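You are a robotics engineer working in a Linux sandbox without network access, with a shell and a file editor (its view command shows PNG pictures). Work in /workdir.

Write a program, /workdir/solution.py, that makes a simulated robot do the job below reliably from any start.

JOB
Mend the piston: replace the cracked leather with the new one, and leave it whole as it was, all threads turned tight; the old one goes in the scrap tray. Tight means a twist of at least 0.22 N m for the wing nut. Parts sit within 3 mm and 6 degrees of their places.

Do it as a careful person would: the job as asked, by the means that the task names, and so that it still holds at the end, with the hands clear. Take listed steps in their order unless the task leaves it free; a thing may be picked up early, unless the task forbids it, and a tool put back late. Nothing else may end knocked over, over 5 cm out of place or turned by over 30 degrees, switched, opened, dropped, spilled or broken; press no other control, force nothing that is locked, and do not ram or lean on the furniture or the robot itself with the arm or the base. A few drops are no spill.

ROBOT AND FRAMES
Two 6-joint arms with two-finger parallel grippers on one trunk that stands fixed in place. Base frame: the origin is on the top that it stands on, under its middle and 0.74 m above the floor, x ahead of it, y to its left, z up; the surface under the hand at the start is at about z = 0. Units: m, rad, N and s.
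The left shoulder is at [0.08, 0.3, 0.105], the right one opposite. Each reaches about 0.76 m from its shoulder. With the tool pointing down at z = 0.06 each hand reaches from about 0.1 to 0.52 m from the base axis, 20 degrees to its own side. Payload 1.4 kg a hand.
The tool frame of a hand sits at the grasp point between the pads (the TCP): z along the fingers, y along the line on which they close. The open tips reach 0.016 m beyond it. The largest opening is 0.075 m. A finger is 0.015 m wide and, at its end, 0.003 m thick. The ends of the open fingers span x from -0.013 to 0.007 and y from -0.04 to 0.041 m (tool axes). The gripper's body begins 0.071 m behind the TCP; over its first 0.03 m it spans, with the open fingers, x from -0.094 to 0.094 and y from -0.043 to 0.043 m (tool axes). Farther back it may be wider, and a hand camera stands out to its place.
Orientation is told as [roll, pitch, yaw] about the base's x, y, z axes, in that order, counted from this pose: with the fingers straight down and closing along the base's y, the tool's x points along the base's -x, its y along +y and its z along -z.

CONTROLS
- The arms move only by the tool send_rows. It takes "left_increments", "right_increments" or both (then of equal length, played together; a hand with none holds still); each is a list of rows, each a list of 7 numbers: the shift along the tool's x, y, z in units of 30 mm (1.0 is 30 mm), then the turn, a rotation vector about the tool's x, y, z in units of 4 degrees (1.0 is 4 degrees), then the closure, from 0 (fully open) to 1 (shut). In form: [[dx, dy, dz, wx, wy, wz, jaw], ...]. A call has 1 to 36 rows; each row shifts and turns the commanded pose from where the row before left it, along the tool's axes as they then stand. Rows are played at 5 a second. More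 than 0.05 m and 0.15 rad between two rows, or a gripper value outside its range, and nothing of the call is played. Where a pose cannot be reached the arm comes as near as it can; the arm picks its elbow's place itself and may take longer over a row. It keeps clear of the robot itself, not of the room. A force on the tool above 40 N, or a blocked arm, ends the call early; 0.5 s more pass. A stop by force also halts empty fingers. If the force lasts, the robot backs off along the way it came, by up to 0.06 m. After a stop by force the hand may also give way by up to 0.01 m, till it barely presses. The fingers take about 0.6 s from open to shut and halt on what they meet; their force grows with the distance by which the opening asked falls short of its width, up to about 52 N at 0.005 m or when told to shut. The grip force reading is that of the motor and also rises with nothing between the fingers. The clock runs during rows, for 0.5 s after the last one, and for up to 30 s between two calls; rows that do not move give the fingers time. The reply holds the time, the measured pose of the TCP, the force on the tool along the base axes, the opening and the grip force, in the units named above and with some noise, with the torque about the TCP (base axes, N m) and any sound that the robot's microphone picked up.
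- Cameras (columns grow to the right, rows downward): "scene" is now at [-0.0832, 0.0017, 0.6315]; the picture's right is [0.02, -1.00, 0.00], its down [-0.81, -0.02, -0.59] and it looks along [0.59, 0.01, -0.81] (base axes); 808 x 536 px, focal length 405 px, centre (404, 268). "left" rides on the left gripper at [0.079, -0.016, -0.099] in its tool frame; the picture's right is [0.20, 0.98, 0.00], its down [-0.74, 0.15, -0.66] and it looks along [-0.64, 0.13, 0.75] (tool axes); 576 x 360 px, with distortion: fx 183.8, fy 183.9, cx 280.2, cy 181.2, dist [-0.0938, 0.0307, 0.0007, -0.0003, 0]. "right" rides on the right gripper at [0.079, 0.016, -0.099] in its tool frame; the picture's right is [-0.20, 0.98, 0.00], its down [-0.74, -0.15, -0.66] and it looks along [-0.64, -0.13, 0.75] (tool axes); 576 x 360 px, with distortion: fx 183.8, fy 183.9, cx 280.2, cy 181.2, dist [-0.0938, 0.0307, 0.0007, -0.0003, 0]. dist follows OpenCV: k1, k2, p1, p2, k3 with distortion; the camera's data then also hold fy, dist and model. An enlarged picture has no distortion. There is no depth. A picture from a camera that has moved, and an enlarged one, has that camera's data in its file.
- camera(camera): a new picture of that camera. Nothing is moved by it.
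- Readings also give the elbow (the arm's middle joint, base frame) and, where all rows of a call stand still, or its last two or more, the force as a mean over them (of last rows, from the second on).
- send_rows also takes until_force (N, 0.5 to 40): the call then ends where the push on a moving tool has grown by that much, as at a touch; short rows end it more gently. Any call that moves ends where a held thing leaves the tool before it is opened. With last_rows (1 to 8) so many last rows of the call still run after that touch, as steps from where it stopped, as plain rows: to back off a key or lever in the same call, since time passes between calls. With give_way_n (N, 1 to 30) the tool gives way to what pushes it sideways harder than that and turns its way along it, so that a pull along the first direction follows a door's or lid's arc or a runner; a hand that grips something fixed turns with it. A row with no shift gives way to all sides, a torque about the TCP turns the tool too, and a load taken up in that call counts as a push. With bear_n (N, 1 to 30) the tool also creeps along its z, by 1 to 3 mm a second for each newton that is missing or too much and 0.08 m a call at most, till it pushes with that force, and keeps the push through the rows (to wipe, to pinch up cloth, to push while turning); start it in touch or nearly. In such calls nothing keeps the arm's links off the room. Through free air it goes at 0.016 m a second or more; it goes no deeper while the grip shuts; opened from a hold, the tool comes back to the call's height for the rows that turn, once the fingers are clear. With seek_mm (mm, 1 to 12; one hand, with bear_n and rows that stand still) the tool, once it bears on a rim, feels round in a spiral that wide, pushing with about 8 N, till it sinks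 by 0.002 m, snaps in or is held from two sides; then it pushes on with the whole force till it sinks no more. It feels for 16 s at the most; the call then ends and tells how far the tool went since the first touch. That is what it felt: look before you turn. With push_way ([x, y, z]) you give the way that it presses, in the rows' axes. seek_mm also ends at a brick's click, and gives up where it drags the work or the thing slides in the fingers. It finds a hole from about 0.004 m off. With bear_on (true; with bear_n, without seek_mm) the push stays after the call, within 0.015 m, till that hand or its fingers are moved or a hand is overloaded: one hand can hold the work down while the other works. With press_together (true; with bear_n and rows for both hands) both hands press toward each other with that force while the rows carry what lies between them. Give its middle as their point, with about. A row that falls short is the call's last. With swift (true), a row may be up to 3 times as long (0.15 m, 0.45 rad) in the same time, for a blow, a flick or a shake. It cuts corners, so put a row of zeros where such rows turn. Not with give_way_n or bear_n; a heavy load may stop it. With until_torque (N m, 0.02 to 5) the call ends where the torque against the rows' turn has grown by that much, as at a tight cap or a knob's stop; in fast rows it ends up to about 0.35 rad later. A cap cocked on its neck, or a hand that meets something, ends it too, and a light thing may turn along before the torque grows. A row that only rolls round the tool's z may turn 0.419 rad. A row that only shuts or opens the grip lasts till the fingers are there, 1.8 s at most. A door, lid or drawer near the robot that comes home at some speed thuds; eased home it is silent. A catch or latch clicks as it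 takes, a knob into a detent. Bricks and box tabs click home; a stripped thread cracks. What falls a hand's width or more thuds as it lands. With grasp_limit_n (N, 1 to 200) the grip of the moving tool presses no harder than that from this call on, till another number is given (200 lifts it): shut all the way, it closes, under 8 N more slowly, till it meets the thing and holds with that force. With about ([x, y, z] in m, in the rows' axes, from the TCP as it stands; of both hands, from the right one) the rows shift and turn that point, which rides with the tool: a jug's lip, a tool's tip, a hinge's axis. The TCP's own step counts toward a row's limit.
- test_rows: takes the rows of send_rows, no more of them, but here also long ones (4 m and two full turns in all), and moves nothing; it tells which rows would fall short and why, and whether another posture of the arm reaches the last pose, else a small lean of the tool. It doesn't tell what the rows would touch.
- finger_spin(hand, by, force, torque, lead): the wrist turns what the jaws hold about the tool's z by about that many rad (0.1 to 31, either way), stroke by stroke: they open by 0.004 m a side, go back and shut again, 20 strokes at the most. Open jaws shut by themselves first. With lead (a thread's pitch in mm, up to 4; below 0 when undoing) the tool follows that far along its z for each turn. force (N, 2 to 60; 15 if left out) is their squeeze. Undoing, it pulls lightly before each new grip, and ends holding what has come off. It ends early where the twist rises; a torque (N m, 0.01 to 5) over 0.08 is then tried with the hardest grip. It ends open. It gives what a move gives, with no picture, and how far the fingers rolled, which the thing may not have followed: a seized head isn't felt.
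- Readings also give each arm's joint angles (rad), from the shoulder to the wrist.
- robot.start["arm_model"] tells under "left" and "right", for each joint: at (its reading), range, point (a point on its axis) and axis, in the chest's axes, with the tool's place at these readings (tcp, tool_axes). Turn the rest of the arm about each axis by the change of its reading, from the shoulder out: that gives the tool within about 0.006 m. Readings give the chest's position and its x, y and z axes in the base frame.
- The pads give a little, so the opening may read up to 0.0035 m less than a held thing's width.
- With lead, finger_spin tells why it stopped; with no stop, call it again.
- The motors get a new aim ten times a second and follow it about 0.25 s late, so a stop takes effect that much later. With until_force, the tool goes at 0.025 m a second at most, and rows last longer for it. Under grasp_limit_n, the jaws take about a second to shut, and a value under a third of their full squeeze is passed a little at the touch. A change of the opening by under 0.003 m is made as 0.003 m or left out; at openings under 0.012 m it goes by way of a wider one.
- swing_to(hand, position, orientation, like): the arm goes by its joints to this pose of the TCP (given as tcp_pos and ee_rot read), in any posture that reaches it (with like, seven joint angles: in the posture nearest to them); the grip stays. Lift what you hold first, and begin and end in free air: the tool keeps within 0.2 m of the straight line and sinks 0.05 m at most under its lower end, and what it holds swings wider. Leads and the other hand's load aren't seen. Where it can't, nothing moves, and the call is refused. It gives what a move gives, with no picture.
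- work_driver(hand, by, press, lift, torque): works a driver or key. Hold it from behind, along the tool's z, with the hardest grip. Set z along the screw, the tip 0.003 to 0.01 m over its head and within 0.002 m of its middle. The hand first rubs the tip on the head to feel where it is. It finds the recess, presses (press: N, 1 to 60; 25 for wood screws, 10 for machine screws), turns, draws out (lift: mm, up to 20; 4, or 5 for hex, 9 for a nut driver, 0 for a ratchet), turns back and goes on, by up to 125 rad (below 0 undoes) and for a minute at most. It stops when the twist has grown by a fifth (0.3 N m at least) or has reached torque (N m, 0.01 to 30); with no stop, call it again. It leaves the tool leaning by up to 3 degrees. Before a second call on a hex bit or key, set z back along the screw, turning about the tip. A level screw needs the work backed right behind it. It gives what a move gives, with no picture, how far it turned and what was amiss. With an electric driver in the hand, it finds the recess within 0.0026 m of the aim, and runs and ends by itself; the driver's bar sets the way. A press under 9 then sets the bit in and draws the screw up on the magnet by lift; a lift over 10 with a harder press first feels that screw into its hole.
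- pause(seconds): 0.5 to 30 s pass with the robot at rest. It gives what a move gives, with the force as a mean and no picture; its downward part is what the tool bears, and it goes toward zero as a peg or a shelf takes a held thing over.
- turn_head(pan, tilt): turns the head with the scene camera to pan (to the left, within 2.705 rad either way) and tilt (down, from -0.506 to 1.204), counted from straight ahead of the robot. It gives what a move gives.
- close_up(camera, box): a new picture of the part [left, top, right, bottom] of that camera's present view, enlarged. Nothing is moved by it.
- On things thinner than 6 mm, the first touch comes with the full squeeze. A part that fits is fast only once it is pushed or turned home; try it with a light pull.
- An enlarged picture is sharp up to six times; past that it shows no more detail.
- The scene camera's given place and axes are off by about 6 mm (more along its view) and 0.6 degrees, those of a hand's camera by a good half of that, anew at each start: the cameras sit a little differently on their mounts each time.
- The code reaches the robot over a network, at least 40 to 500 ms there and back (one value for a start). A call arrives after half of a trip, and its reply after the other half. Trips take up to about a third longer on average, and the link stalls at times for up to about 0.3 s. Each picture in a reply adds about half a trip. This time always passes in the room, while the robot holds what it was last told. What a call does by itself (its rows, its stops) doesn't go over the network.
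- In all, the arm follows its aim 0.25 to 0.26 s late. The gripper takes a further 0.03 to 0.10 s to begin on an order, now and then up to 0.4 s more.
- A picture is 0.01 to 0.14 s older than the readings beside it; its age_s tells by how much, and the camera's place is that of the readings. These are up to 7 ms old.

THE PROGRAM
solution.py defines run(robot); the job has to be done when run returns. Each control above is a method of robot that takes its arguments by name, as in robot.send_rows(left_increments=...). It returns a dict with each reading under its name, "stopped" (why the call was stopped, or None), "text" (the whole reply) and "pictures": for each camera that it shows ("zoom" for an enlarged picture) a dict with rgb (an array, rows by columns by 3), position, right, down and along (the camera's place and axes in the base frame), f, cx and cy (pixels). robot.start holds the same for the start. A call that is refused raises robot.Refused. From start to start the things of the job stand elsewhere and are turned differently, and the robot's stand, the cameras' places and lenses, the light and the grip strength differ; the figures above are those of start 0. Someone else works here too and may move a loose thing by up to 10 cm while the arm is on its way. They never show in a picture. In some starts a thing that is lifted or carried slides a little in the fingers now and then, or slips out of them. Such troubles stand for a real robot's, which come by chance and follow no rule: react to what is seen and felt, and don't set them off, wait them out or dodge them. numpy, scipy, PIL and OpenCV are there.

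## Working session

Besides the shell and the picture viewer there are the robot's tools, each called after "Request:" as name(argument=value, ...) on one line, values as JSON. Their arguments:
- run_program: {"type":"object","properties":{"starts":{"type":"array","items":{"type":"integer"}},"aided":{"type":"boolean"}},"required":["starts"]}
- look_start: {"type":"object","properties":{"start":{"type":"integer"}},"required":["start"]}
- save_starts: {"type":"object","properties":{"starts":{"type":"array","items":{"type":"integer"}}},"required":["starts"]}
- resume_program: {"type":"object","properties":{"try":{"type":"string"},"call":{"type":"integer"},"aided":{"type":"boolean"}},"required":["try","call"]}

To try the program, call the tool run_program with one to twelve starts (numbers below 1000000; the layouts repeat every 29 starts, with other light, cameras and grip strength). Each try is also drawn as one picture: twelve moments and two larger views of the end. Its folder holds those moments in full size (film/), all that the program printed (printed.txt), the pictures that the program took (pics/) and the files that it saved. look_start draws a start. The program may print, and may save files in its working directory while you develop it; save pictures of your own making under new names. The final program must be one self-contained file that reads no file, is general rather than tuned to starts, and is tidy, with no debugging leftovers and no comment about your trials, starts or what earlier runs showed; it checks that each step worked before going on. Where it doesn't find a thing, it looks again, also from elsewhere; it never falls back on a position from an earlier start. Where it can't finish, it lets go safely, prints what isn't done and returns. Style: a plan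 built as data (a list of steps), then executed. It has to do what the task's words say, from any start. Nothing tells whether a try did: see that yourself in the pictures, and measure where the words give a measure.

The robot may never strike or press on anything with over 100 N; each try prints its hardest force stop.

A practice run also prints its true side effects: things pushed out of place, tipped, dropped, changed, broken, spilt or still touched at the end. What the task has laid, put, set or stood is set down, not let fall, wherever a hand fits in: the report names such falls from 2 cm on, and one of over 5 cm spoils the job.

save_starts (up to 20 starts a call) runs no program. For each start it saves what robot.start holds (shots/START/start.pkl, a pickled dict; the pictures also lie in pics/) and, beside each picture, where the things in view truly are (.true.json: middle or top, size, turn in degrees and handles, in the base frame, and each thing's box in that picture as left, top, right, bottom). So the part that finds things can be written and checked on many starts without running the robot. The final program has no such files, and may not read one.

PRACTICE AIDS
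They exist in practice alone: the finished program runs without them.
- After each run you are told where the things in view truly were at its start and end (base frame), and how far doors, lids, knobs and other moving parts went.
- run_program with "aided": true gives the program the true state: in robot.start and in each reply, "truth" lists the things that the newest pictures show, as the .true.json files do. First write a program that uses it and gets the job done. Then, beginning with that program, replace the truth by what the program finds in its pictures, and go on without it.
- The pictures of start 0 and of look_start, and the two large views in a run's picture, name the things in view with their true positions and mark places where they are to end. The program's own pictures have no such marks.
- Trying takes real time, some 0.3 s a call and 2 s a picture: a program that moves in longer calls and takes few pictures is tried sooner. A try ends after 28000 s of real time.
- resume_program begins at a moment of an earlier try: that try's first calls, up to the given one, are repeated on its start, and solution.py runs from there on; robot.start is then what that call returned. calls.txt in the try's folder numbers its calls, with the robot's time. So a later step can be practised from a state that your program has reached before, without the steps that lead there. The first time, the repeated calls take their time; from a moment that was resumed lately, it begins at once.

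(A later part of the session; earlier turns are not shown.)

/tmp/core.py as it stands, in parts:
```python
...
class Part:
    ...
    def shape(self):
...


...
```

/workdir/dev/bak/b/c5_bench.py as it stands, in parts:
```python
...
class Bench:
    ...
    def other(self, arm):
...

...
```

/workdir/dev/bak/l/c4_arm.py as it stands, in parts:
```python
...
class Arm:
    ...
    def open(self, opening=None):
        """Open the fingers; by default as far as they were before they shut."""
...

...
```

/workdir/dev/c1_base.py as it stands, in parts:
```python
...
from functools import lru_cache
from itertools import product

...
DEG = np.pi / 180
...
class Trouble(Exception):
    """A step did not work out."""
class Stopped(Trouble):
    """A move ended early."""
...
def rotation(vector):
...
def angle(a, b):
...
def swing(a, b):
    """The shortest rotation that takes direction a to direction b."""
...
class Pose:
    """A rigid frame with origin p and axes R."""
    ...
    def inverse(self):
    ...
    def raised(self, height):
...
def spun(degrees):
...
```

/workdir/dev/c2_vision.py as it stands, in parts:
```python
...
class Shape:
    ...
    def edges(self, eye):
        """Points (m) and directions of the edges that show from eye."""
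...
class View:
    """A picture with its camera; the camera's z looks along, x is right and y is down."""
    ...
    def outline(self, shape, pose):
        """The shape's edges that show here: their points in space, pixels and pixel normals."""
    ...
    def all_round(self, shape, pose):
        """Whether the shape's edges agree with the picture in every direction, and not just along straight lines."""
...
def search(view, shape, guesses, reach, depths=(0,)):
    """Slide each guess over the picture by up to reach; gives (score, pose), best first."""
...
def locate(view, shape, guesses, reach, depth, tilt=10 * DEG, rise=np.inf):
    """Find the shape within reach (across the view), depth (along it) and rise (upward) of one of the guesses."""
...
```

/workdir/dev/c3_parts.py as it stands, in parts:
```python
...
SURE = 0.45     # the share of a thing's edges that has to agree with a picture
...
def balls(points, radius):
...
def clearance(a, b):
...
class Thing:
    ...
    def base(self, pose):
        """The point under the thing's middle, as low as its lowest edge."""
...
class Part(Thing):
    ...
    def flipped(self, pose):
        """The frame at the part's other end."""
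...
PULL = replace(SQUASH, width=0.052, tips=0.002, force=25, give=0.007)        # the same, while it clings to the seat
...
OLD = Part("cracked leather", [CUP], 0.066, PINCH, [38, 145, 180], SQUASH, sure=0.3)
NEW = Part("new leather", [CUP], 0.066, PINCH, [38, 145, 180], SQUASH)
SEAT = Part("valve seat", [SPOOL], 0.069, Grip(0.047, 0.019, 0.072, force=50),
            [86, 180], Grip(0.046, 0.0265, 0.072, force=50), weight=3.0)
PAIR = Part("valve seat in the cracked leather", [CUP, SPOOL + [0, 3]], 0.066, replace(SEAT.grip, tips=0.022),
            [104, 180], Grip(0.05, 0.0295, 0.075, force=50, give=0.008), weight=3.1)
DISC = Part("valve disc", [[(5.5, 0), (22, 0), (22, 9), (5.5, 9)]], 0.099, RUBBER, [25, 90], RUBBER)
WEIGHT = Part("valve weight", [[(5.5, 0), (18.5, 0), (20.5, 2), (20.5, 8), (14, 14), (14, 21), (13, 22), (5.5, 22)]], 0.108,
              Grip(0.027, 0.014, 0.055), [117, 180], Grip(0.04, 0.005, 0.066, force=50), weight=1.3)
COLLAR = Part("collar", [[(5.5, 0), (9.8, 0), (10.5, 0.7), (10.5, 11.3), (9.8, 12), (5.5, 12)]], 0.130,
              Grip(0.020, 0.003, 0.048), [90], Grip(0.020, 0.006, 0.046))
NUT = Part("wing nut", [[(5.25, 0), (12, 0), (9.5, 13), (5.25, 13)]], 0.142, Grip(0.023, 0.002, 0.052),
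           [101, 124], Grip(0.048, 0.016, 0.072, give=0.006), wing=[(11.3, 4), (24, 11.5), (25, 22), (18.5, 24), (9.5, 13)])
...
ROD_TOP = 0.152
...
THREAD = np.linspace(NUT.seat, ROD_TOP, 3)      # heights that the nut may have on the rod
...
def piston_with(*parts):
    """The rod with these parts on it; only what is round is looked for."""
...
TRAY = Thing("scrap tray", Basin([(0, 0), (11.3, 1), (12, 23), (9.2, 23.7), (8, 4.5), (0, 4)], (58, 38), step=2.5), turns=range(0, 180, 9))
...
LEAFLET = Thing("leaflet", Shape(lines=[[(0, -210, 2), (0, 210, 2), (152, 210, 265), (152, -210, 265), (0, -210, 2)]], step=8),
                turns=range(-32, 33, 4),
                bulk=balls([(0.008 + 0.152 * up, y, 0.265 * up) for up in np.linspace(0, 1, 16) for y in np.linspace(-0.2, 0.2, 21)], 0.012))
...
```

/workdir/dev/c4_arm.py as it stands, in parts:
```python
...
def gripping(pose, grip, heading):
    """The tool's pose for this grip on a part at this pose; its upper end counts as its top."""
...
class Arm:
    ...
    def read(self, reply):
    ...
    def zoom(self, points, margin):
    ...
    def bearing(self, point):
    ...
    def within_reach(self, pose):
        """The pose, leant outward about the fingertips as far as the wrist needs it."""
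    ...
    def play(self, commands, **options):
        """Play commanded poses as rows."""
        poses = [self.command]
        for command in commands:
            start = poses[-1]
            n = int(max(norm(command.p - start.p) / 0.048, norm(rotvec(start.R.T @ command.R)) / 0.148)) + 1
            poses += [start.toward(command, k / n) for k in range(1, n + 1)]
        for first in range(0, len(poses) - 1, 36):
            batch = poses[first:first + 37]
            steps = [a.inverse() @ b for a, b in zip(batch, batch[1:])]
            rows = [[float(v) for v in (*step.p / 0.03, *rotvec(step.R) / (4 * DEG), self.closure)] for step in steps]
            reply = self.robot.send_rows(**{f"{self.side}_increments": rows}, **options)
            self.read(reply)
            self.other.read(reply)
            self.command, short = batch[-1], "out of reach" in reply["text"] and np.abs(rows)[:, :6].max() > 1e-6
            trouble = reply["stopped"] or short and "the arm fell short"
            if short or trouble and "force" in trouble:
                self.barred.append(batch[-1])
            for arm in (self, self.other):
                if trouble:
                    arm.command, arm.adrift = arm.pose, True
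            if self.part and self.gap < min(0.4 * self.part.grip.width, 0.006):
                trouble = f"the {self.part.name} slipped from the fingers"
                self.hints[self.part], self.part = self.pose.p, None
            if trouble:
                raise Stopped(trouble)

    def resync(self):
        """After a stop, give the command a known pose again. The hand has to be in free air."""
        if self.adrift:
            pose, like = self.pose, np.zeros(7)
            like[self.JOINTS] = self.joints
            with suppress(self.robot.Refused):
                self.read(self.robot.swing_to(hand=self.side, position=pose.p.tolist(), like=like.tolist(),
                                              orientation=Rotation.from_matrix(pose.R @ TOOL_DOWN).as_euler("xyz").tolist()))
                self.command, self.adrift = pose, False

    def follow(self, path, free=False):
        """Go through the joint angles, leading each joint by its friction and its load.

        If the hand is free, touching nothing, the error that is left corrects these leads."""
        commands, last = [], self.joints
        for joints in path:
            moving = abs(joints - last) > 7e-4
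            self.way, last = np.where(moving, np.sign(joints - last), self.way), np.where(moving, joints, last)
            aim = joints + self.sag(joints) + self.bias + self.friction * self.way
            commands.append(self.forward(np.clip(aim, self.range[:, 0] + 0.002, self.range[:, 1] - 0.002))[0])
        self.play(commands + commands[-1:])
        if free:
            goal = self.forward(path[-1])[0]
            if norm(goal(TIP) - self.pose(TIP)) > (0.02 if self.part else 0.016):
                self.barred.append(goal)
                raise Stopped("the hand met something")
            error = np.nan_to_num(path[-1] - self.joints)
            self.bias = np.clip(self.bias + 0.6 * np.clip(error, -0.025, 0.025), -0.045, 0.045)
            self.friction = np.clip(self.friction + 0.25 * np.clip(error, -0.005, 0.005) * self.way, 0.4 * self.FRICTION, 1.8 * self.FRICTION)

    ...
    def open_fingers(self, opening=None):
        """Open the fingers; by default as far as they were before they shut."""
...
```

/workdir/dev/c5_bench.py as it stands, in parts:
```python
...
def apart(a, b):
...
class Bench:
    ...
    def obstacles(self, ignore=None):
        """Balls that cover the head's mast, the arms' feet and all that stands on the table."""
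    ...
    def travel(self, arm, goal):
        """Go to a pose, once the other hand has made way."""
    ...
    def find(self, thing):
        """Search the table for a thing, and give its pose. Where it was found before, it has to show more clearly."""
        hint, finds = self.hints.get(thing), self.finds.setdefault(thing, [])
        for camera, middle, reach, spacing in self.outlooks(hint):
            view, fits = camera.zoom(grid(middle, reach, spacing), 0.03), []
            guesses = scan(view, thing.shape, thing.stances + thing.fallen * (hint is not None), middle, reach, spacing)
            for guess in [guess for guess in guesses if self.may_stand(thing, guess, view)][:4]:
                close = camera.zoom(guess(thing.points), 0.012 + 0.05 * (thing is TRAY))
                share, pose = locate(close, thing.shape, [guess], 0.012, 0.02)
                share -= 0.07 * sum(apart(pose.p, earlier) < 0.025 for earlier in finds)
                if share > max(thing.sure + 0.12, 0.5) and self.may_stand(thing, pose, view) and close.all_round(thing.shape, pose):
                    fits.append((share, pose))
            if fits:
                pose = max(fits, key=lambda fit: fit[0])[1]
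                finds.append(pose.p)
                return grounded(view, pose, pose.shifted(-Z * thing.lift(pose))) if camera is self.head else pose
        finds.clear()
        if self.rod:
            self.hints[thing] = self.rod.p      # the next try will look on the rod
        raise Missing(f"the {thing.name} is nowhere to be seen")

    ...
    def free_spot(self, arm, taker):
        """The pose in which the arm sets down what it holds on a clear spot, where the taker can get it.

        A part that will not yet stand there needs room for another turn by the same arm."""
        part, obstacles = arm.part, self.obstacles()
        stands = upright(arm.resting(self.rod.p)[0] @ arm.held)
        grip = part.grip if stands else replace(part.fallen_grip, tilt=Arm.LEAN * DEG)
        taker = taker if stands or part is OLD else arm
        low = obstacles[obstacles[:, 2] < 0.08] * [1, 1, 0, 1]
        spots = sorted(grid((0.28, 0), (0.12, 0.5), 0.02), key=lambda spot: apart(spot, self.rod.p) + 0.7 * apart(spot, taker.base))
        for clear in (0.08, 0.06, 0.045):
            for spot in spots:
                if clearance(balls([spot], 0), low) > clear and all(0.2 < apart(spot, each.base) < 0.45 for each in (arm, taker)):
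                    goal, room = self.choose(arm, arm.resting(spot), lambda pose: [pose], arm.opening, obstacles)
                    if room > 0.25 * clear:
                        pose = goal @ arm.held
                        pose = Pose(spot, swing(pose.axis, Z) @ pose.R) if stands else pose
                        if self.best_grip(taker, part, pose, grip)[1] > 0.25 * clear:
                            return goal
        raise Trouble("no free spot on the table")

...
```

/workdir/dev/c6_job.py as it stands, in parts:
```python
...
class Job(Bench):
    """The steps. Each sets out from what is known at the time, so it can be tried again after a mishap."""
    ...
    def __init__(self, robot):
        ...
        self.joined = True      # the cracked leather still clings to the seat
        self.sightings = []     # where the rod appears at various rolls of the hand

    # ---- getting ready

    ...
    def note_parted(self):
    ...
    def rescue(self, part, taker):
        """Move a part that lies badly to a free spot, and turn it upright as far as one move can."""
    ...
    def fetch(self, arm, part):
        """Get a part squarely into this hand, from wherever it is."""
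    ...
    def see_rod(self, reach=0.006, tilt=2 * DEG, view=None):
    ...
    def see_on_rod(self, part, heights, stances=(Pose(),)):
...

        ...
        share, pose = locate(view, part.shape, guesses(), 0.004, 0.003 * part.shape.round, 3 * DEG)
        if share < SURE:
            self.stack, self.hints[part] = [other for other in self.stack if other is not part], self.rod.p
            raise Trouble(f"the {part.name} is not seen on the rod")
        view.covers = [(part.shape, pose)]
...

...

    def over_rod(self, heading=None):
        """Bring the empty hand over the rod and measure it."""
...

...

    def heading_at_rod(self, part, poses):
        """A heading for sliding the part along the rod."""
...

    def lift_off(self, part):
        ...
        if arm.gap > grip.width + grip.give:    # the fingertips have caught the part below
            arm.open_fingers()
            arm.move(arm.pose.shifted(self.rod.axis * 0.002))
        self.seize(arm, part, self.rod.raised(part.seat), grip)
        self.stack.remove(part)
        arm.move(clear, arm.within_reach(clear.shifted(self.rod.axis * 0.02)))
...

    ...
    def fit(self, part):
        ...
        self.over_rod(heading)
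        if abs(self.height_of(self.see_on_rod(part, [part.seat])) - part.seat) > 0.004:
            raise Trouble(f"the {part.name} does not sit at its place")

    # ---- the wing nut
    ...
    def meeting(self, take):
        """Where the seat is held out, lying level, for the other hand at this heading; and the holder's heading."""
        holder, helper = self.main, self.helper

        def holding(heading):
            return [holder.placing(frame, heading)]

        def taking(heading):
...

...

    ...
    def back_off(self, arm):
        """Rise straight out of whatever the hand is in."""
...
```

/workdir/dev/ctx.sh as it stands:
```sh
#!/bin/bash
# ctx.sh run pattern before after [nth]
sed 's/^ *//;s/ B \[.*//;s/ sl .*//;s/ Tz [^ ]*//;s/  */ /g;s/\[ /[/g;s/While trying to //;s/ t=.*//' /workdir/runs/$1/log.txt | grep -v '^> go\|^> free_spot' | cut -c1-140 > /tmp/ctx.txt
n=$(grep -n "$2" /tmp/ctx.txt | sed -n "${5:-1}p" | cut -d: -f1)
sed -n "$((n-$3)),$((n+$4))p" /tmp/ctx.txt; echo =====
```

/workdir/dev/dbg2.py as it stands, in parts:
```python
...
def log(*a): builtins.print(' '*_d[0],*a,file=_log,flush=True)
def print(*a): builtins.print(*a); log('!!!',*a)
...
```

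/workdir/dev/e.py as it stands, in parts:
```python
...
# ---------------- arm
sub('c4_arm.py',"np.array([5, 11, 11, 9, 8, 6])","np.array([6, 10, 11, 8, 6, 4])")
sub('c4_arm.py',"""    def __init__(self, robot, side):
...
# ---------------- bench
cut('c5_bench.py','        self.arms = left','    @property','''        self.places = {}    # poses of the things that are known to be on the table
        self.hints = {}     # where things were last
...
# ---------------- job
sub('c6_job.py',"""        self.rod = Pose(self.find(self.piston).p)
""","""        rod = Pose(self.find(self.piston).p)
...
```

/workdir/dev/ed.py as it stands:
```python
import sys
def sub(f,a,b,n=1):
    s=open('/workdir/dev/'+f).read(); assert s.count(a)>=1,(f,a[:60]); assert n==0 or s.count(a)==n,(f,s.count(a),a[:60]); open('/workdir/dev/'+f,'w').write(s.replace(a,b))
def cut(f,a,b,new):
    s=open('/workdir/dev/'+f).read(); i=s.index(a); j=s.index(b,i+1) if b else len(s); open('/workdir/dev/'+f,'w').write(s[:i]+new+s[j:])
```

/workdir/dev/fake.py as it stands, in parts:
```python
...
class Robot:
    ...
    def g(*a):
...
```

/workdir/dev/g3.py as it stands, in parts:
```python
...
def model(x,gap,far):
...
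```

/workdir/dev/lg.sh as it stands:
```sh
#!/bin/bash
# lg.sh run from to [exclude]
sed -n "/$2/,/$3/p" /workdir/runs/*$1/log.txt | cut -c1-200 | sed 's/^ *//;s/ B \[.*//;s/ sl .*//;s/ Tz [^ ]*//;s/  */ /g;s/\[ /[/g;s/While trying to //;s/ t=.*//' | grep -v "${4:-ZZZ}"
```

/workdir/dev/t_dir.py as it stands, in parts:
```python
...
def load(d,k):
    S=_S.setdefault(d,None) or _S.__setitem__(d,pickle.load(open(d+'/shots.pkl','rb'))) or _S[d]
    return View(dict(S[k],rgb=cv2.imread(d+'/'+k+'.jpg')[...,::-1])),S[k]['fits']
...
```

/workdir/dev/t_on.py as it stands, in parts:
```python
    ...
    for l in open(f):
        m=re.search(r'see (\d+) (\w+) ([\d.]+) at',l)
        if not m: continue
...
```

```bash
cd /workdir/runs; for n in 5 34 63 92 121 150 179 208 237 266 295; do for d in *_start$n; do [ -d $d ] && echo "$d $(tail -1 $d/printed.txt | cut -c1-60) $(grep -c 'no free spot' $d/printed.txt)"; done; done; grep -l "no free spot" */printed.txt; cd ../dev; ./lg.sh 067_start295 survey "no free" | grep -A1 "set_down\|< find" | grep -v "^mv\|^--\|> go"| cut -c1-100; cat fake.py
```

```text
006_start5  0
025_start34 Not done: fit the valve disc; fit the valve weight; fit the  0
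029_start63 Not done: put the cracked leather in the scrap tray; fit the 0
030_start92 The piston is mended. 0
046_start150 The piston is mended. 0
048_start208 The piston is mended. 0
055_start237 The piston is mended. 0
064_start266 Not done: put the cracked leather in the scrap tray; fit the 0
065_start266 Not done: put the cracked leather in the scrap tray; take th 0
066_start266 The piston is mended. 0
067_start295 Not done: put the cracked leather in the scrap tray; fit the 8
024_start31/printed.txt
067_start295/printed.txt
< find P[297 -49 0]
see 004 vise 0.85 at [294.3 -48.2 3.7] d [-2.6 0.3 3.7] ax [-0. -0.]
< find P[256 -312 0]
> find new leather
< find P[261 75 0]
> set_aside wing nut
> set_down right P[159 -101 12]
> set_down right P[158 18 16]
> set_down right P[356 -201 28]
> set_down right P[158 118 17]
> set_down right P[176 -459 31]
# offline stand-in: kinematics + crude contacts, perfect vision
import sys,os,pickle,json,glob,time
os.makedirs('/tmp/fk%d'%os.getpid(),exist_ok=True); os.chdir('/tmp/fk%d'%os.getpid())
exec(''.join(open(f).read() for f in sorted(glob.glob('/workdir/dev/c[1-9]_*.py'))))
np.set_printoptions(precision=1,suppress=True,linewidth=200)
class Robot:
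    class Refused(Exception): pass
    def __init__(s,n,seed=0,events=''):
        s.start=pickle.load(open(f'/workdir/shots/{n}/start.pkl','rb')); T={t['name']:t for t in json.load(open(f'/workdir/shots/{n}/pics/000_scene.true.json'))['things']}
        tp=lambda k,d=0: Pose([*T[k]['centre'][:2],0],rotation(Z*(T[k]['yaw']+d)*DEG))
        s.rod=Pose(tp('wing nut').p); s.w={NEW:tp('new leather'),TRAY:tp('scrap tray'),LEAFLET:tp('piston leaflet',90)@Pose([-.0965,0,0])}
        for p in (OLD,SEAT,DISC,WEIGHT,COLLAR): s.w[p]=s.rod.raised(p.seat)
        s.w[NUT]=tp('wing nut').raised(.142); s.turn=0.; s.engaged=True; s.joined=True
        s.k={d:Arm(s,d,{}) for d in ('left','right')}; s.hold={'left':None,'right':None}; s.t=0; s.calls=0; s.pics=0; s.rng=np.random.default_rng(seed); s.events=events; s.tz=0; s.minroom=(1,''); s.note=[]; s.carried=0
        for a in s.k.values(): a.q=a.joints.copy(); a.qc=a.q.copy(); a.cl=0
    def onrod(s,p): return apart(s.w[p].p,s.rod.p)<.006 and s.w[p].p[2]<.152
    def held(s,d,tool):
        h=s.hold[d]
        if not h: return
        p,rel=h; new=tool@rel
        if p is NUT and s.engaged:
            old=s.w[NUT]; dy=wrap(np.arctan2(new.R[1,0],new.R[0,0])-np.arctan2(old.R[1,0],old.R[0,0])); s.turn+=dy
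            z=.142+s.turn*PITCH/2/np.pi; s.w[NUT]=Pose(s.rod([0,0,z]),rotation(Z*dy)@old.R); s.tz=(.07 if dy<0 else -.1)+max(0,.25-s.turn*1.1)*(dy<=0)
            if z>.152: s.engaged=False; s.hold[d]=(p,tool.inverse()@s.w[NUT])
            return
        if p is NUT and apart(new.p,s.rod.p)<.002 and new.p[2]<.151: s.engaged=True; s.turn=.009/PITCH*2*np.pi; s.w[NUT]=Pose(s.rod([0,0,.151]),swing(new.axis,Z)@new.R); return
        if p is OLD and s.joined and norm(new.p-s.w[SEAT].raised(-.003).p)>.005: s.joined=False
        if p is SEAT and s.joined and 'r' in s.events and s.onrod(OLD): s.joined=False
        s.w[p]=new
        if p is SEAT and s.joined and not any(x and x[0] is OLD for x in s.hold.values()): s.w[OLD]=new.raised(-.003)
    def fall(s,p):
        f=s.w[p]
        if p is NUT and s.engaged: return
        if apart(f.p,s.rod.p)<.004 and f.p[2]<.153: z=p.seat; s.w[p]=s.rod.raised(z); drop=f.p[2]-z
        else:
            low=f(p.points)[:,2].min()-(.003 if p is SEAT and s.joined else 0); drop=low; q=f.p.copy(); up=np.sign(f.axis[2])
            if low>.02:
                while True:
                    q=f.p+s.rng.normal(size=3)*.05
                    if apart(q,s.rod.p)>.1 and .12<q[0]<.4 and all(apart(q,o.p)>.06 for k,o in s.w.items() if k is not p) and all(apart(q,a.base)>.13 for a in s.k.values()): break
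                if 'f' in s.events: up=s.rng.choice([1,-1])
                elif p is not OLD: up=1
            if p in (DISC,COLLAR,NUT): up=1
            s.w[p]=Pose([*q[:2],(0 if up>0 else p.height)+(.003 if p is SEAT and s.joined and up>0 else 0)],swing(f.axis,Z*up+1e-6)@f.R)
            side=[x for x in p.fallen if abs(x.axis[2])<.8]
            if side and not (p is SEAT and s.joined):
                if low>.02 and 'l' in s.events and s.rng.random()<.6: s.w[p]=side[s.rng.integers(len(side))].shifted(q*[1,1,0])
                elif low<=.02 and abs(f.axis[2])<.7: x=max(side,key=lambda x:x.axis@f.axis); s.w[p]=x.shifted(p.base(f)*[1,1,0])
            if low>.02 and s.w[p].axis[2]<.8: s.note.append('lies %.0f'%(np.degrees(np.arccos(s.w[p].axis[2]))))
        if p is SEAT and s.joined: s.w[OLD]=s.w[p].raised(-.003)
        if drop>.01: s.note.append('fall %s %.0f'%(p.name,drop*1e3))
    def send_rows(s,left_increments=None,right_increments=None,**o):
        d='left' if left_increments else 'right'; a=s.k[d]; s.calls+=1; s.t+=.7; stop=None
        rows=left_increments or right_increments; assert len(rows)<=36
        for r in rows:
            r=np.array(r); assert norm(r[:3])*.03<=.05 and norm(r[3:6])*4*DEG<=.15 and 0<=r[6]<=1; s.t+=.2
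            a.command=a.command@Pose(r[:3]*.03,rotation(r[3:6]*4*DEG)); a.qc=a.solve(a.command,a.qc)
            assert a.slack(a.qc)>-1e-3,'limit'
            h=s.hold[d]; a.part=h and h[0]; sag=a.sag(a.qc); a.part=None
            a.q=np.clip(a.q,a.qc-sag-a.FRICTION,a.qc-sag+a.FRICTION); tool=a.forward(a.q)[0]
            if h:
                f=tool@h[1]; low=f(h[0].points)[:,2].min()-(h[0].seat if apart(f.p,s.rod.p)<.006 else 0)
                if low<0 and not(h[0] is NUT and s.engaged): tool=tool.shifted(-Z*low)
            a.pose=tool; s.held(d,tool)
            for p in (NEW,TRAY,SEAT,DISC,WEIGHT,COLLAR,NUT):
                if 'm' in s.events and s.w[p].p[2]<.01 and not (h and h[0] is p) and .1<norm(tool.p-s.w[p].p)<.15 and s.rng.random()<.015 and not(p is TRAY and apart(s.w[OLD].p,s.w[p].p)<.07):
                    q=s.w[p].p+rotation(Z*s.rng.random()*7)@X*s.rng.uniform(.05,.1); r_=.07*(p is TRAY)
                    if apart(q,s.rod.p)>.1+r_ and .1<q[0]<.42 and all(apart(q,o.p)>.06+r_+.07*(k is TRAY) for k,o in s.w.items() if k is not p) and all(apart(q,a.base)>.12+r_ for a in s.k.values()) and s.w[LEAFLET].inverse()(q)[0]<-.04-r_: s.w[p]=Pose(q,s.w[p].R); s.note.append('moved '+p.name)
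            if h and 's' in s.events and not(h[0] is NUT and s.engaged) and s.rng.random()<.003 and not (h[0] is OLD and s.joined):
                s.hold[d]=None; s.fall(h[0]); a.gap=(1-a.cl)*.075; stop='the held thing left the tool'; a.command=tool; a.qc=a.q.copy(); s.note.append('slip '+h[0].name); break
            if r[6]!=a.cl:
                gap=(1-r[6])*.075
                if r[6]>a.cl and not h:
                    tip=tool(TIP); a.gap=gap
                    for p in (NUT,COLLAR,WEIGHT,DISC,SEAT,NEW,OLD):
                        if any(x and x[0] is p for x in s.hold.values()): continue
                        if abs(s.w[p].axis[2])<.8 and s.w[p].p[2]<.06:
                            if norm(tip-s.w[p](Z*p.fallen_grip.tips))<.022: s.hold[d]=(p,tool.inverse()@s.w[p]); a.gap=p.fallen_grip.width; break
                            continue
                        if s.w[p].axis[2]<-.8 and p not in (NEW,OLD) and norm(tip-s.w[p](Z*p.fallen_grip.tips))<.012: s.hold[d]=(p,tool.inverse()@s.w[p]); a.gap=p.fallen_grip.width; break
                        l=s.w[p].inverse()(tip); wall=p in(NEW,OLD) and abs(np.hypot(*l[:2])-.0265)<.006
                        if (np.hypot(*l[:2])<.012 or wall) and -.005<l[2]<p.height+.003 and not(p is SEAT and (l[2]<.01 and s.joined)):
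                            s.hold[d]=(p,tool.inverse()@s.w[p]); a.gap=max(gap,.0036 if wall else p.grip.width if p not in (NEW,OLD) else .05); break
                elif r[6]<a.cl:
                    a.gap=gap; s.hold[d]=None
                    if h and not(h[0] is OLD and s.joined) and not any(x and x[0] is h[0] for x in s.hold.values()): s.fall(h[0])
                a.cl=r[6]
            own=np.vstack(a.bulk(a.q,a.gap)[:2])
            for name,ob in (('leaflet',LEAFLET.bulk_at(s.w[LEAFLET])),)+((('piston',piston_with(*[p for p in (OLD,NEW,SEAT,DISC,WEIGHT,COLLAR,NUT) if s.onrod(p)]).bulk_at(s.rod)),) if apart(tool(TIP),s.rod.p)>.04 else ()):
                s.minroom=min(s.minroom,(round(float(((cdist(own[:,:3],ob[:,:3])-ob[:,3]).min(1)-own[:,3]).min()),3),name,s.step))
        return s.reply(stop)
    def reply(s,stop=None):
        R={'stopped':stop,'text':'','t':s.t}
        for d,a in s.k.items():
            q=np.zeros(7); q[a.JOINTS]=a.q
            R.update({d+'_tcp_pos':a.pose.p,d+'_ee_rot':Rotation.from_matrix(a.pose.R@TOOL_DOWN).as_euler('xyz'),d+'_joint angles':q,d+'_wrist_torque':[0,0,s.tz],d+'_finger_gap':a.gap})
        return R
    def swing_to(s,hand,position,orientation,like):
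        a=s.k[hand]; a.command=Pose(position,Rotation.from_euler('xyz',orientation).as_matrix()@TOOL_DOWN); return s.reply()
    def truth(s,shape):
        if shape is FINGERS.shape: return []
        if shape is VISE.shape: return [s.rod]
        if shape is PAIR.shape: return [s.w[OLD]] if s.joined else []
        for t,p in s.w.items():
            if shape is t.shape or shape is getattr(t,'gripped',0): return [] if t is SEAT and s.joined else [p]
        return [s.rod]
def zoom(self,points,margin):
    R.pics+=1; v=View.__new__(View); v.__dict__.update(self.whole.__dict__); v.covers=[]; return v
Camera.zoom=zoom
View.warmth=lambda s,pts: 1. if apart(pts.mean(0),R.w[NEW].p)<.01 else 0.
def locate(view,shape,guesses,reach,depth,tilt=0,rise=0):
    for p in R.truth(shape):
        for g in guesses:
            if norm(p.p-g.p)<1.3*reach+.002 and angle(p.axis,g.axis)<.5 and view.shows(view.project(p.p+p.axis*.01*(1+9*(p is R.rod)))):
                if shape.round: return .8,Pose(p.p,swing(g.axis,p.axis)@g.R)
                return .8,(p if p.R[:,0]@g.R[:,0]>=0 else p@Pose(R=rotation(Z*np.pi)))
    return .1,guesses[0]
def refine(views,shape,pose,tilt=0): return .8,pose
def scan(view,shape,stances,middle,reach,spacing):
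    return [p for p in R.truth(shape) if (abs(p.p[:2]-np.array(middle)[:2])<np.array(reach)+.03).all() and view.shows(view.project(p.p)) and min(angle(p.axis,s.axis) for s in stances)<.5]
_m=Job.meeting
def meeting(s,t):
    r=_m(s,t); R.meet=r and ((r[0].p*1e3).round().astype(int).tolist(),round(r[1]/DEG),round(r[2]/DEG)); return r
Job.meeting=meeting
def mk(w,f):
    def g(*a):
        R.step=w; return f(*a)
    return g
PLAN=[(w,mk(w,f),*a) for w,f,*a in PLAN]
if os.environ.get('DBG'):
    import traceback,builtins
    _go=Job.go
    def go(s,arm,goal):
        try: _go(s,arm,goal)
        except Trouble as e:
            if 'slipped' in str(e): raise
            o=arm.other; ob=np.vstack([s.obstacles(),*o.bulk(o.joints,o.gap)])
            builtins.print('  GO',e,arm.side,'from',arm.pose.p*1e3,arm.pose.axis,'to',goal.p*1e3,goal.axis,'room %.3f -> %.3f'%(arm.room(arm.joints,arm.gap,ob),arm.room(arm.solve(goal),arm.gap,ob)),'slack %.2f %.2f'%(arm.slack(arm.joints),arm.slack(arm.solve(goal))),arm.joints,arm.solve(goal),[f.name for f in traceback.extract_stack()[-5:-1]])
            raise
    Job.go=go
    _rec=Job.recover
    def recover(s):
        builtins.print('  REC',out[-1][:90],{k.name[:9]:((v.p*1e3).round().astype(int).tolist(),round(v.axis[2],1)) for k,v in R.w.items() if k.name[:9] in out[-1].split(':')[1]}); _rec(s)
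    Job.recover=recover
if __name__=='__main__':
  for n in eval(sys.argv[1]):
    R=Robot(n%29,n,sys.argv[2] if len(sys.argv)>2 else ''); t0=time.time(); out=[]
    import builtins
    def print(*a): out.append(' '.join(map(str,a)).replace('While trying to ','')[:150])
    run(R)
    ok=all(R.onrod(p) and abs(R.w[p].p[2]-p.seat)<.002 and R.w[p].axis[2]>0 for p in (NEW,SEAT,DISC,WEIGHT,COLLAR,NUT)) and apart(R.w[OLD].p,R.w[TRAY].p)<.02
    builtins.print(n,'OK' if ok else 'FAIL','t %.0f calls %d pics %d cpu %.0f'%(R.t,R.calls,R.pics,time.time()-t0),R.minroom[:2],getattr(R,'meet',0),R.note[-4:] if not ok else len(R.note),len(out) if ok else [o for k,o in enumerate(out[-8:-1]) if o not in out[-8:-1][:k]],flush=True)
```

```bash
cd /workdir/dev; cat > /tmp/e1.py <<'EOF'
import sys; sys.path.insert(0,'/workdir/dev')
from ed import *
sub('c1_base.py','from itertools import product','from itertools import cycle, product')
sub('c6_job.py','''        self.sightings = []     # where the rod appears at various rolls of the hand
''','''        self.sightings = []     # where the rod appears at various rolls of the hand
        self.sides = cycle(np.array([0, 30, -30]) * DEG)    # from where to look at the rod for a lost part
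''')
sub('c6_job.py','''        if share < SURE:
            self.stack, self.hints[part] = [other for other in self.stack if other is not part], self.rod.p
            raise''','''        if share < SURE:
            self.stack = [other for other in self.stack if other is not part]
            raise''')
cut('c6_job.py','    def over_rod(','    def heading_at_rod(','''    def hover(self, heading, height):
        """Bring the empty hand to this height over the rod's tip."""
        self.travel(self.main, self.main.within_reach(gripping(self.rod.raised(ROD_TOP + height), COLLAR.grip, heading)))

    def over_rod(self, heading=None):
        """Bring the empty hand over the rod and measure it."""
        self.hover(self.main.bearing(self.rod.p) if heading is None else heading, 0.045 if NUT in self.stack else 0.025)
        self.see_rod(0.03 if not self.sightings else 0.012, 5 * DEG)

    def sits(self, part, view):
        """Whether the picture shows the part on top of what else is on the rod, and not just a likeness lower down."""
        models = [self.piston] + [piston_with(*self.stack, part)] * part.shape.round
        fits = [locate(view, model.shape, [self.rod], 0.02, 0.02, 2 * DEG) for model in models]
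        (share, rod), heights = fits[-1], THREAD if part is NUT else [part.seat]
        own, pose = locate(view, part.shape, [rod.raised(height) @ stance for height in heights for stance in part.stances],
                           0.004, 0.003 * part.shape.round, 3 * DEG)
        x, y, z = rod.inverse()(pose.p)
        return share > fits[0][0] - 0.04 and own > part.sure + 0.1 and np.hypot(x, y) < 0.0035 and heights[0] - 0.004 < z < heights[-1] + 0.004

    def take_down(self, part, view):
        """If the picture shows the part perched askew on the rod's tip, bring it to the table."""
        leans = [spun(turn) @ Pose(R=rotation(X * lean * DEG)) for lean in (15, 35, 55) for turn in range(0, 360, 30)]
        share, pose = locate(view, part.shape, [self.rod.raised(ROD_TOP) @ lean @ Pose(-Z * 0.003) @ stance
                                                for lean in leans for stance in part.stances[::3]], 0.012, 0.01)
        if share > 0.6:
            self.places[part] = pose
            try:
                self.rescue(part, self.main)
            except Trouble:
                self.places.pop(part, None)
                raise

    def lost(self, part):
        return part not in [*self.stack, *self.places, *(arm.part for arm in self.arms)]

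    def on_rod(self, part):
        """Whether the part is on the rod; one that is lost is looked for there."""
        arm = self.main
        if self.lost(part) and not arm.part:
            self.hover(arm.bearing(self.rod.p) + next(self.sides), 0.045)
            view = arm.zoom(self.rod(piston_with(PAIR, NUT).points), 0.02)
            if self.sits(part, view):
                self.stack.append(part)
            else:
                self.take_down(part, view)
        return part in self.stack

''')
sub('c6_job.py','''- part.seat) > 0.004:
            raise Trouble(f"the {part.name} does not sit''','''- part.seat) > 0.004:
            self.stack.remove(part)
            raise Trouble(f"the {part.name} does not sit''')
sub('c6_job.py','''        holder, helper = self.main, self.helper
        try:
            self.fetch(holder, PAIR)''','''        holder, helper = self.main, self.helper
        if self.joined and self.lost(PAIR) and not self.on_rod(PAIR) and self.on_rod(OLD):
            self.note_parted()
        try:
            self.fetch(holder, PAIR)''')
sub('c6_job.py','''                arm.open_fingers()
            self.back_off(arm)
''','''                arm.open_fingers()
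                arm.lose_command()
            self.back_off(arm)
''')
sub('c4_arm.py','''            for arm in (self, self.other):
                if trouble:
                    arm.command, arm.adrift = arm.pose, True
''','''            if trouble:
                self.lose_command()
                self.other.lose_command()
''')
sub('c4_arm.py','''    def resync(self):
''','''    def lose_command(self):
        """The robot may have taken the measured pose for its command, as it does after a stop."""
        self.command, self.adrift = self.pose, True

    def resync(self):
''')
sub('c4_arm.py','''                self.barred.append(goal)
                raise Stopped("the hand met''','''                self.barred.append(goal)
                self.adrift = True
                raise Stopped("the hand met''')
sub('c5_bench.py','''        for clear in (0.08, 0.06, 0.045):
            for spot in spots:
                if clearance(balls([spot], 0), low) > clear and all(0.2 < apart(spot, each.base) < 0.45 for each in (arm, taker)):''','''        for clear, reach in ((0.08, 0.45), (0.06, 0.45), (0.045, 0.45), (0.045, 0.52), (0.036, 0.52)):
            for spot in spots:
                if clearance(balls([spot], 0), low) > clear and all(0.2 < apart(spot, each.base) < reach for each in (arm, taker)):''')
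EOF
python3 /tmp/e1.py; grep -n "hints" c[4-6]*.py | cut -c1-170; ./ctx.sh 067_start295 "no free spot" 900 1 | grep "^see" | grep -v "rod\|pair" | awk '{print $3,$4,$6,$7,$8,$9}' | tac | sort -u -k1,1 -s
```

```text
c4_arm.py:25:    def __init__(self, robot, side, hints):
c4_arm.py:26:        self.robot, self.side, self.hints = robot, side, hints
c4_arm.py:166:                self.hints[self.part], self.part = self.pose.p, None
c5_bench.py:18:        self.hints = {}     # where things were last
c5_bench.py:20:        self.arms = left, right = Arm(robot, "left", self.hints), Arm(robot, "right", self.hints)
c5_bench.py:149:        hint, finds = self.hints.get(thing), self.finds.setdefault(thing, [])
c5_bench.py:165:            self.hints[thing] = self.rod.p      # the next try will look on the rod
c5_bench.py:175:        self.hints[thing] = self.places[thing].p
c6_job.py:69:        self.hints[OLD] = self.hints[SEAT] = self.hints[PAIR]
c6_job.py:78:        self.hints[part] = pose.p
c6_job.py:323:        self.hints[arm.part] = self.rod.p
c6_job.py:448:                arm.part, arm.held, self.hints[NUT] = NUT, arm.pose.inverse() @ nut, nut.p
c6_job.py:578:                    self.hints[OLD] = pose.p
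c6_job.py:643:                self.hints[arm.part], arm.part = self.rod.p, Nonesed: invalid option -- '5'
Usage: sed [OPTION]... {script-only-if-no-other-script} [input-file]...

  -n, --quiet, --silent
                 suppress automatic printing of pattern space
      --debug
                 annotate program execution
  -e script, --expression=script
                 add the script to the commands to be executed
  -f script-file, --file=script-file
                 add the contents of script-file to the commands to be executed
  --follow-symlinks
                 follow symlinks when processing in place
  -i[SUFFIX], --in-place[=SUFFIX]
                 edit files in place (makes backup if SUFFIX supplied)
  -l N, --line-length=N
                 specify the desired line-wrap length for the 'l' command
  --posix
                 disable all GNU extensions.
  -E, -r, --regexp-extended
                 use extended regular expressions in the script
                 (for portability use POSIX -E).
  -s, --separate
                 consider files as separate rather than as a single,
                 continuous long stream.
      --sandbox
                 operate in sandbox mode (disable e/r/w commands).
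  -u, --unbuffered
                 load minimal amounts of data from the input files and flush
                 the output buffers more often
  -z, --null-data
                 separate lines by NUL characters
      --help     display this help and exit
      --version  output version information and exit

If no -e, --expression, -f, or --file option is given, then the first
non-option argument is taken as the sed script to interpret.  All
remaining arguments are names of input files; if no input files are
specified, then the standard input is read.

GNU sed home page: <https://www.gnu.org/software/sed/>.
General help using GNU software: <https://www.gnu.org/gethelp/>.
```

```bash
cd /workdir/dev; cat > /tmp/e2.py <<'EOF'
import sys; sys.path.insert(0,'/workdir/dev')
from ed import *
sub('c6_job.py','''            self.stack = [other for other in self.stack if other is not part]
            raise''','''            self.stack, self.hints[part] = [other for other in self.stack if other is not part], self.rod.p
            raise''')
sub('c5_bench.py','''        if self.rod:
            self.hints[thing] = self.rod.p      # the next try will look on the rod
''','')
EOF
python3 /tmp/e2.py
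cat > t_on2.py <<'EOF'
import pickle,glob,re,sys,collections,time
exec(''.join(open(f).read() for f in sorted(glob.glob('/workdir/dev/c[1-6]_*.py'))))
np.set_printoptions(precision=2,suppress=True)
N=dict(old=OLD,new=NEW,seat=SEAT,pair=PAIR,disc=DISC,weight=WEIGHT,collar=COLLAR,nut=NUT,tray=TRAY)
def load(d,k):
    S=pickle.load(open(d+'/shots.pkl','rb'))
    return View(dict(S[k],rgb=cv2.imread(d+'/'+k+'.jpg')[...,::-1])),S[k]['fits']
L=[]; _l=locate
def locate(*a,**k):
    r=_l(*a,**k); L.append(r); return r
def test(v,fits,stack,part,perch=True):
    f=[f for f in fits if f[0].startswith('rod')][0]
    j=Job.__new__(Job); j.rod=Pose(f[2]+np.random.normal(size=3)*.004,f[3]); j.stack=list(stack); j.places={}; j.rescue=lambda *a:0; j.main=None
    L.clear(); t=time.time(); s=j.sits(part,v); q=[x[0] for x in L]; off=L[-2][1].inverse()(L[-1][1].p)*1e3
    L.clear()
    if perch and not s: j.take_down(part,v)
    return s,q[-2]-q[0],q[-1],np.hypot(*off[:2]),off[2]-part.seat*1e3,L[0][0] if L else 0,time.time()-t
if __name__=='__main__':
  ORDER=[NEW,SEAT,DISC,WEIGHT,COLLAR,NUT]; res=collections.defaultdict(list)
  for f in sorted(glob.glob('/workdir/runs/0[45][5-8]*/log.txt'))[int(sys.argv[1])::4]:
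    d=f[:-8]; prev=None
    for l in open(f):
        m=re.search(r'see (\d+) (\w+) ([\d.]+) at',l)
        if not m: continue
        if prev and prev[1]==m[1] and prev[2].startswith('rod') and m[2] in ('new','seat','disc','weight','collar') and float(m[3])>.5:
            v,fits=load(d,m[1]); k=ORDER.index(N[m[2]])
            res[m[2]+' there'].append(test(v,fits,ORDER[:k],ORDER[k],0))
            res[ORDER[k+1].name+' absent'].append(test(v,fits,ORDER[:k+1],ORDER[k+1]))
        prev=m
  for k,r in res.items():
    r=np.array(r); print('%-20s'%k,len(r),'yes %d'%r[:,0].sum(),'gain %.2f..%.2f own %.2f..%.2f lat %.1f..%.1f dz %.1f..%.1f perch %.2f..%.2f t %.0f..%.0f'%tuple(x for c in r.T[1:] for x in (c.min(),c.max())))
EOF
(OMP_NUM_THREADS=1 timeout 560 python3 t_on2.py 0 > /tmp/a.txt 2>&1 &) ; OMP_NUM_THREADS=1 timeout 560 python3 t_on2.py 1; sleep 10; cat /tmp/a.txt
```

```text
new there            11 yes 11 gain 0.04..0.15 own 0.70..0.75 lat 0.0..0.3 dz -0.3..0.3 perch 0.00..0.00 t 1..2
valve seat absent    11 yes 0 gain -0.20..-0.15 own 0.25..0.34 lat 0.1..5.7 dz -16.4..4.0 perch 0.16..0.81 t 2..5
seat there           10 yes 10 gain 0.09..0.28 own 0.65..0.81 lat 0.0..1.4 dz -0.1..0.8 perch 0.00..0.00 t 1..3
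valve disc absent    10 yes 0 gain -0.18..-0.10 own 0.56..0.67 lat 7.9..10.2 dz 3.2..4.8 perch 0.20..0.82 t 2..5
disc there           10 yes 10 gain -0.02..0.07 own 0.65..0.73 lat 0.3..1.7 dz -2.4..-0.5 perch 0.00..0.00 t 2..2
valve weight absent  10 yes 0 gain -0.22..-0.14 own 0.30..0.42 lat 4.4..9.1 dz -1.3..3.1 perch 0.19..0.90 t 3..4
weight there         11 yes 11 gain -0.02..0.11 own 0.76..0.87 lat 0.1..0.4 dz -0.1..0.3 perch 0.00..0.00 t 2..3
collar absent        11 yes 0 gain -0.09..-0.07 own 0.29..0.42 lat 0.3..4.7 dz -8.9..-0.6 perch 0.32..0.95 t 3..4
collar there         11 yes 11 gain 0.00..0.07 own 0.80..0.84 lat 0.1..1.0 dz 0.1..0.9 perch 0.00..0.00 t 2..3
wing nut absent      11 yes 0 gain 0.00..0.00 own 0.37..0.53 lat 0.5..26.6 dz -30.0..14.2 perch 0.00..0.54 t 5..8
new there            10 yes 10 gain 0.02..0.14 own 0.70..0.74 lat 0.0..0.3 dz -0.3..0.4 perch 0.00..0.00 t 1..2
valve seat absent    10 yes 0 gain -0.18..-0.14 own 0.28..0.38 lat 0.4..5.0 dz -17.0..-4.9 perch 0.19..0.73 t 2..4
seat there           10 yes 10 gain 0.08..0.27 own 0.73..0.80 lat 0.0..1.9 dz -0.9..1.9 perch 0.00..0.00 t 1..2
valve disc absent    10 yes 0 gain -0.17..-0.10 own 0.54..0.66 lat 7.4..10.3 dz 3.0..5.0 perch 0.28..0.96 t 3..4
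disc there           10 yes 10 gain 0.00..0.07 own 0.64..0.71 lat 0.2..1.4 dz -2.0..1.1 perch 0.00..0.00 t 2..3
valve weight absent  10 yes 0 gain -0.20..-0.15 own 0.26..0.42 lat 3.9..9.3 dz -1.4..3.7 perch 0.17..0.95 t 3..4
weight there         10 yes 10 gain -0.03..0.10 own 0.77..0.86 lat 0.0..0.7 dz -0.3..0.3 perch 0.00..0.00 t 2..3
collar absent        10 yes 0 gain -0.09..-0.05 own 0.30..0.40 lat 0.2..3.5 dz -9.4..-3.3 perch 0.26..0.97 t 3..4
collar there         10 yes 10 gain -0.02..0.08 own 0.80..0.85 lat 0.3..1.1 dz -0.2..0.9 perch 0.00..0.00 t 2..3
wing nut absent      10 yes 0 gain 0.00..0.00 own 0.31..0.59 lat 0.4..24.1 dz -27.1..22.3 perch 0.33..0.62 t 5..8
```

```bash
cd /workdir/dev; cat > t_on3.py <<'EOF'
exec(open('/workdir/dev/t_on2.py').read().split("if __name__")[0])
def perch(v,fits,part):
    f=[f for f in fits if f[0].startswith('rod')][0]
    j=Job.__new__(Job); j.rod=Pose(f[2],f[3]); j.stack=[]; j.places={}; j.rescue=lambda *a:0; j.main=None
    L.clear(); j.take_down(part,v); q,p=L[0]
    pts,px,_=v.outline(part.shape,p); allp=len(part.shape.edges(p.inverse()(v.camera.p))[0])
    return '%-8s q %.2f'%(part.name[-8:],q),(j.rod.inverse()(p.p)-Z*ROD_TOP)*1e3,'tilt %.0f'%(angle(p.axis,Z)/DEG),'shown %.2f'%(len(pts)/allp),len(pts)>20 and v.all_round(part.shape,p)
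v,fits=load('/workdir/runs/067_start287','039'); print('TRUE',*perch(v,fits,COLLAR))
ORDER=[NEW,SEAT,DISC,WEIGHT,COLLAR,NUT]
for f in sorted(glob.glob('/workdir/runs/0[45][5-8]*/log.txt'))[::4]:
    d=f[:-8]; prev=None
    for l in open(f):
        m=re.search(r'see (\d+) (\w+) ([\d.]+) at',l)
        if not m: continue
        if prev and prev[1]==m[1] and prev[2].startswith('rod') and m[2] in ('new','seat','disc','weight','collar') and float(m[3])>.5:
            v,fits=load(d,m[1]); k=ORDER.index(N[m[2]]); r=perch(v,fits,ORDER[k+1])
            if L[0][0]>.5: print(d[-12:],m[1],*r)
        prev=m
EOF
OMP_NUM_THREADS=1 timeout 560 python3 t_on3.py
```

```text
TRUE collar   q 0.65 [ 4.38  4.11 -2.93] tilt 57 shown 0.71 False
045_start126 087 lve seat q 0.51 [18.71 -0.52 -5.86] tilt 48 shown 0.35 False
045_start126 102 lve disc q 0.55 [11.69  7.35  2.42] tilt 48 shown 0.57 False
045_start126 115 e weight q 0.55 [ 29.35   4.19 -13.53] tilt 31 shown 0.29 False
045_start126 129 collar   q 0.75 [10.82 -2.57  0.04] tilt 42 shown 0.64 False
045_start126 142 wing nut q 0.65 [-15.51  24.01  29.55] tilt 47 shown 0.36 False
045_start132 096 lve seat q 0.73 [ 59.83 -17.18 -46.46] tilt 41 shown 0.38 False
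045_start132 124 e weight q 0.92 [102.46  -1.5  -78.1 ] tilt 42 shown 0.36 False
045_start132 137 collar   q 0.66 [-6.39  7.91  1.38] tilt 42 shown 1.00 False
046_start150 089 lve seat q 0.55 [ 38.11   6.7  -18.43] tilt 50 shown 0.31 False
046_start150 103 lve disc q 0.70 [-16.98 -20.39  35.84] tilt 47 shown 0.31 False
046_start150 126 collar   q 0.60 [ 40.74   9.76 -23.37] tilt 49 shown 0.59 False
047_start178 110 lve disc q 0.65 [ 7.51  5.68 -6.85] tilt 44 shown 0.83 False
047_start178 136 collar   q 0.74 [ 6.14 10.24  9.58] tilt 50 shown 0.31 False
047_start186 089 lve seat q 0.86 [ 40.46   2.31 -22.91] tilt 41 shown 0.40 False
047_start186 111 lve disc q 0.66 [ 15.37   5.71 -11.94] tilt 40 shown 0.87 False
047_start186 124 e weight q 0.96 [15.85  7.62  0.81] tilt 40 shown 0.14 False
```

View /workdir/runs/067_start287/039.jpg

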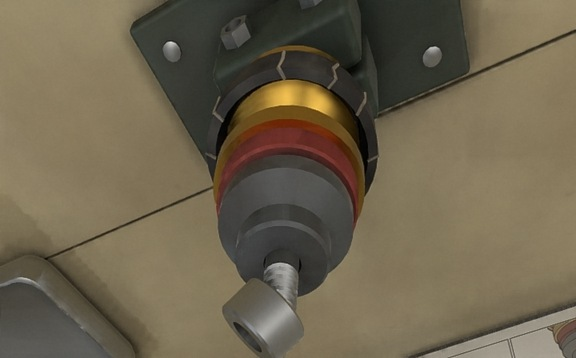

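```bash
cd /workdir/dev; cat > /tmp/e3.py <<'EOF'
import sys; sys.path.insert(0,'/workdir/dev')
from ed import *
cut('c6_job.py','    def take_down(','    def lost(','')
sub('c6_job.py','''            view = arm.zoom(self.rod(piston_with(PAIR, NUT).points), 0.02)
            if self.sits(part, view):
                self.stack.append(part)
            else:
                self.take_down(part, view)
''','''            if self.sits(part, arm.zoom(self.rod(piston_with(PAIR, NUT).points), 0.02)):
                self.stack.append(part)
''')
EOF
python3 /tmp/e3.py
cat /workdir/runs/04[5-8]*/log.txt | grep "see [0-9]* nut" | sed 's/[][]/ /g' | awk '$8>140 && $8<160{print $4}' | sort -n | awk '{a[NR]=$1}END{print NR,a[1],a[int(NR*.01)],a[int(NR*.05)],a[int(NR*.5)],a[NR]}'
cat > /tmp/t5.py <<'EOF'
import sys; sys.argv=['x']; __name__='x'
exec(open('/workdir/dev/fake.py').read())
R=Robot(5); j=Job(R); j.helper,j.main=j.arms; j.rod=Pose((.297,-.049,0)); j.stack=[]
for t,p in {NEW:(.261,.075),SEAT:(.178,-.458),DISC:(.158,.118),WEIGHT:(.356,-.201),COLLAR:(.158,.018),NUT:(.159,-.101)}.items(): j.places[t]=Pose((*p,0))
j.places[TRAY]=R.w[TRAY]; j.places[LEAFLET]=R.w[LEAFLET]
a=j.helper; a.part=OLD; a.opening=.075; a.gap=.045
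f=Pose((.3,0,.14),swing(Z,-Y)); a.held=gripping(OLD.flipped(f),PULL,0).inverse()@f
t=time.time(); g=j.free_spot(a,j.main); print(g.p*1e3,OLD.base(g@a.held)*1e3,(g@a.held).axis,time.time()-t)
EOF
python3 /tmp/t5.py
```

```text
1376 0.50 0.60 0.76 0.85 0.95
[197.5 -36.7  14.4] [200. -40.   0.] [ 0.  0. -1.] 0.15212297439575195
```

```bash
cd /workdir/dev; cat > /tmp/t5.py <<'EOF'
import sys; sys.argv=['x']; __name__='x'
exec(open('/workdir/dev/fake.py').read())
S=pickle.load(open('/workdir/runs/067_start295/shots.pkl','rb'))
last={}
for k in sorted(S):
    for f in S[k]['fits']:
        if f[1]>.5 and (f[0]=='vise' or f[2][2]<.03): last[f[0]]=Pose(f[2],f[3])
print({k:(v.p*1e3).round().tolist() for k,v in last.items()})
R=Robot(5); j=Job(R); j.helper,j.main=j.arms; j.rod=Pose((.297,-.049,0),last['vise'].R); j.stack=[]
for t,k in {NEW:'new',SEAT:'seat',DISC:'disc',WEIGHT:'weight',COLLAR:'collar',NUT:'nut'}.items(): j.places[t]=Pose(last[k].p*[1,1,0],last[k].R)
j.places[TRAY]=R.w[TRAY]; j.places[LEAFLET]=R.w[LEAFLET]
a=j.helper; a.part=OLD; a.opening=.075; a.gap=.045
f=Pose((.3,0,.14),swing(Z,Y*-1)); a.held=gripping(OLD.flipped(f),PULL,0).inverse()@f
_c=j.choose
t=time.time(); g=j.free_spot(a,j.main); s=OLD.base(g@a.held); print(g.p*1e3,s*1e3,(g@a.held).axis,time.time()-t)
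ob=j.obstacles(); low=ob[ob[:,2]<.08]*[1,1,0,1]; print(clearance(balls([s],0),low),[apart(s,x.base) for x in j.arms])
EOF
python3 /tmp/t5.py
```

```text
{'rod7': [291.0, -58.0, 3.0], 'vise': [294.0, -48.0, 4.0], 'tray': [253.0, -307.0, 8.0], 'new': [262.0, 75.0, -2.0], 'nut': [159.0, -101.0, 3.0], 'rod6': [288.0, -53.0, 2.0], 'collar': [159.0, 19.0, 3.0], 'rod5': [288.0, -53.0, 2.0], 'weight': [359.0, -199.0, 0.0], 'rod4': [290.0, -54.0, 1.0], 'disc': [160.0, 118.0, 4.0], 'rod3': [290.0, -55.0, 3.0], 'rod1': [296.0, -45.0, 0.0], 'seat': [179.0, -458.0, 2.0], 'old': [243.0, 200.0, 20.0]}
[ 216.2 -118.3   14.4] [ 220. -120.    0.] [ 0.  0. -1.] 0.1820065975189209
0.04500676265561393 [0.4492928332390803, 0.24104781683309226]
```

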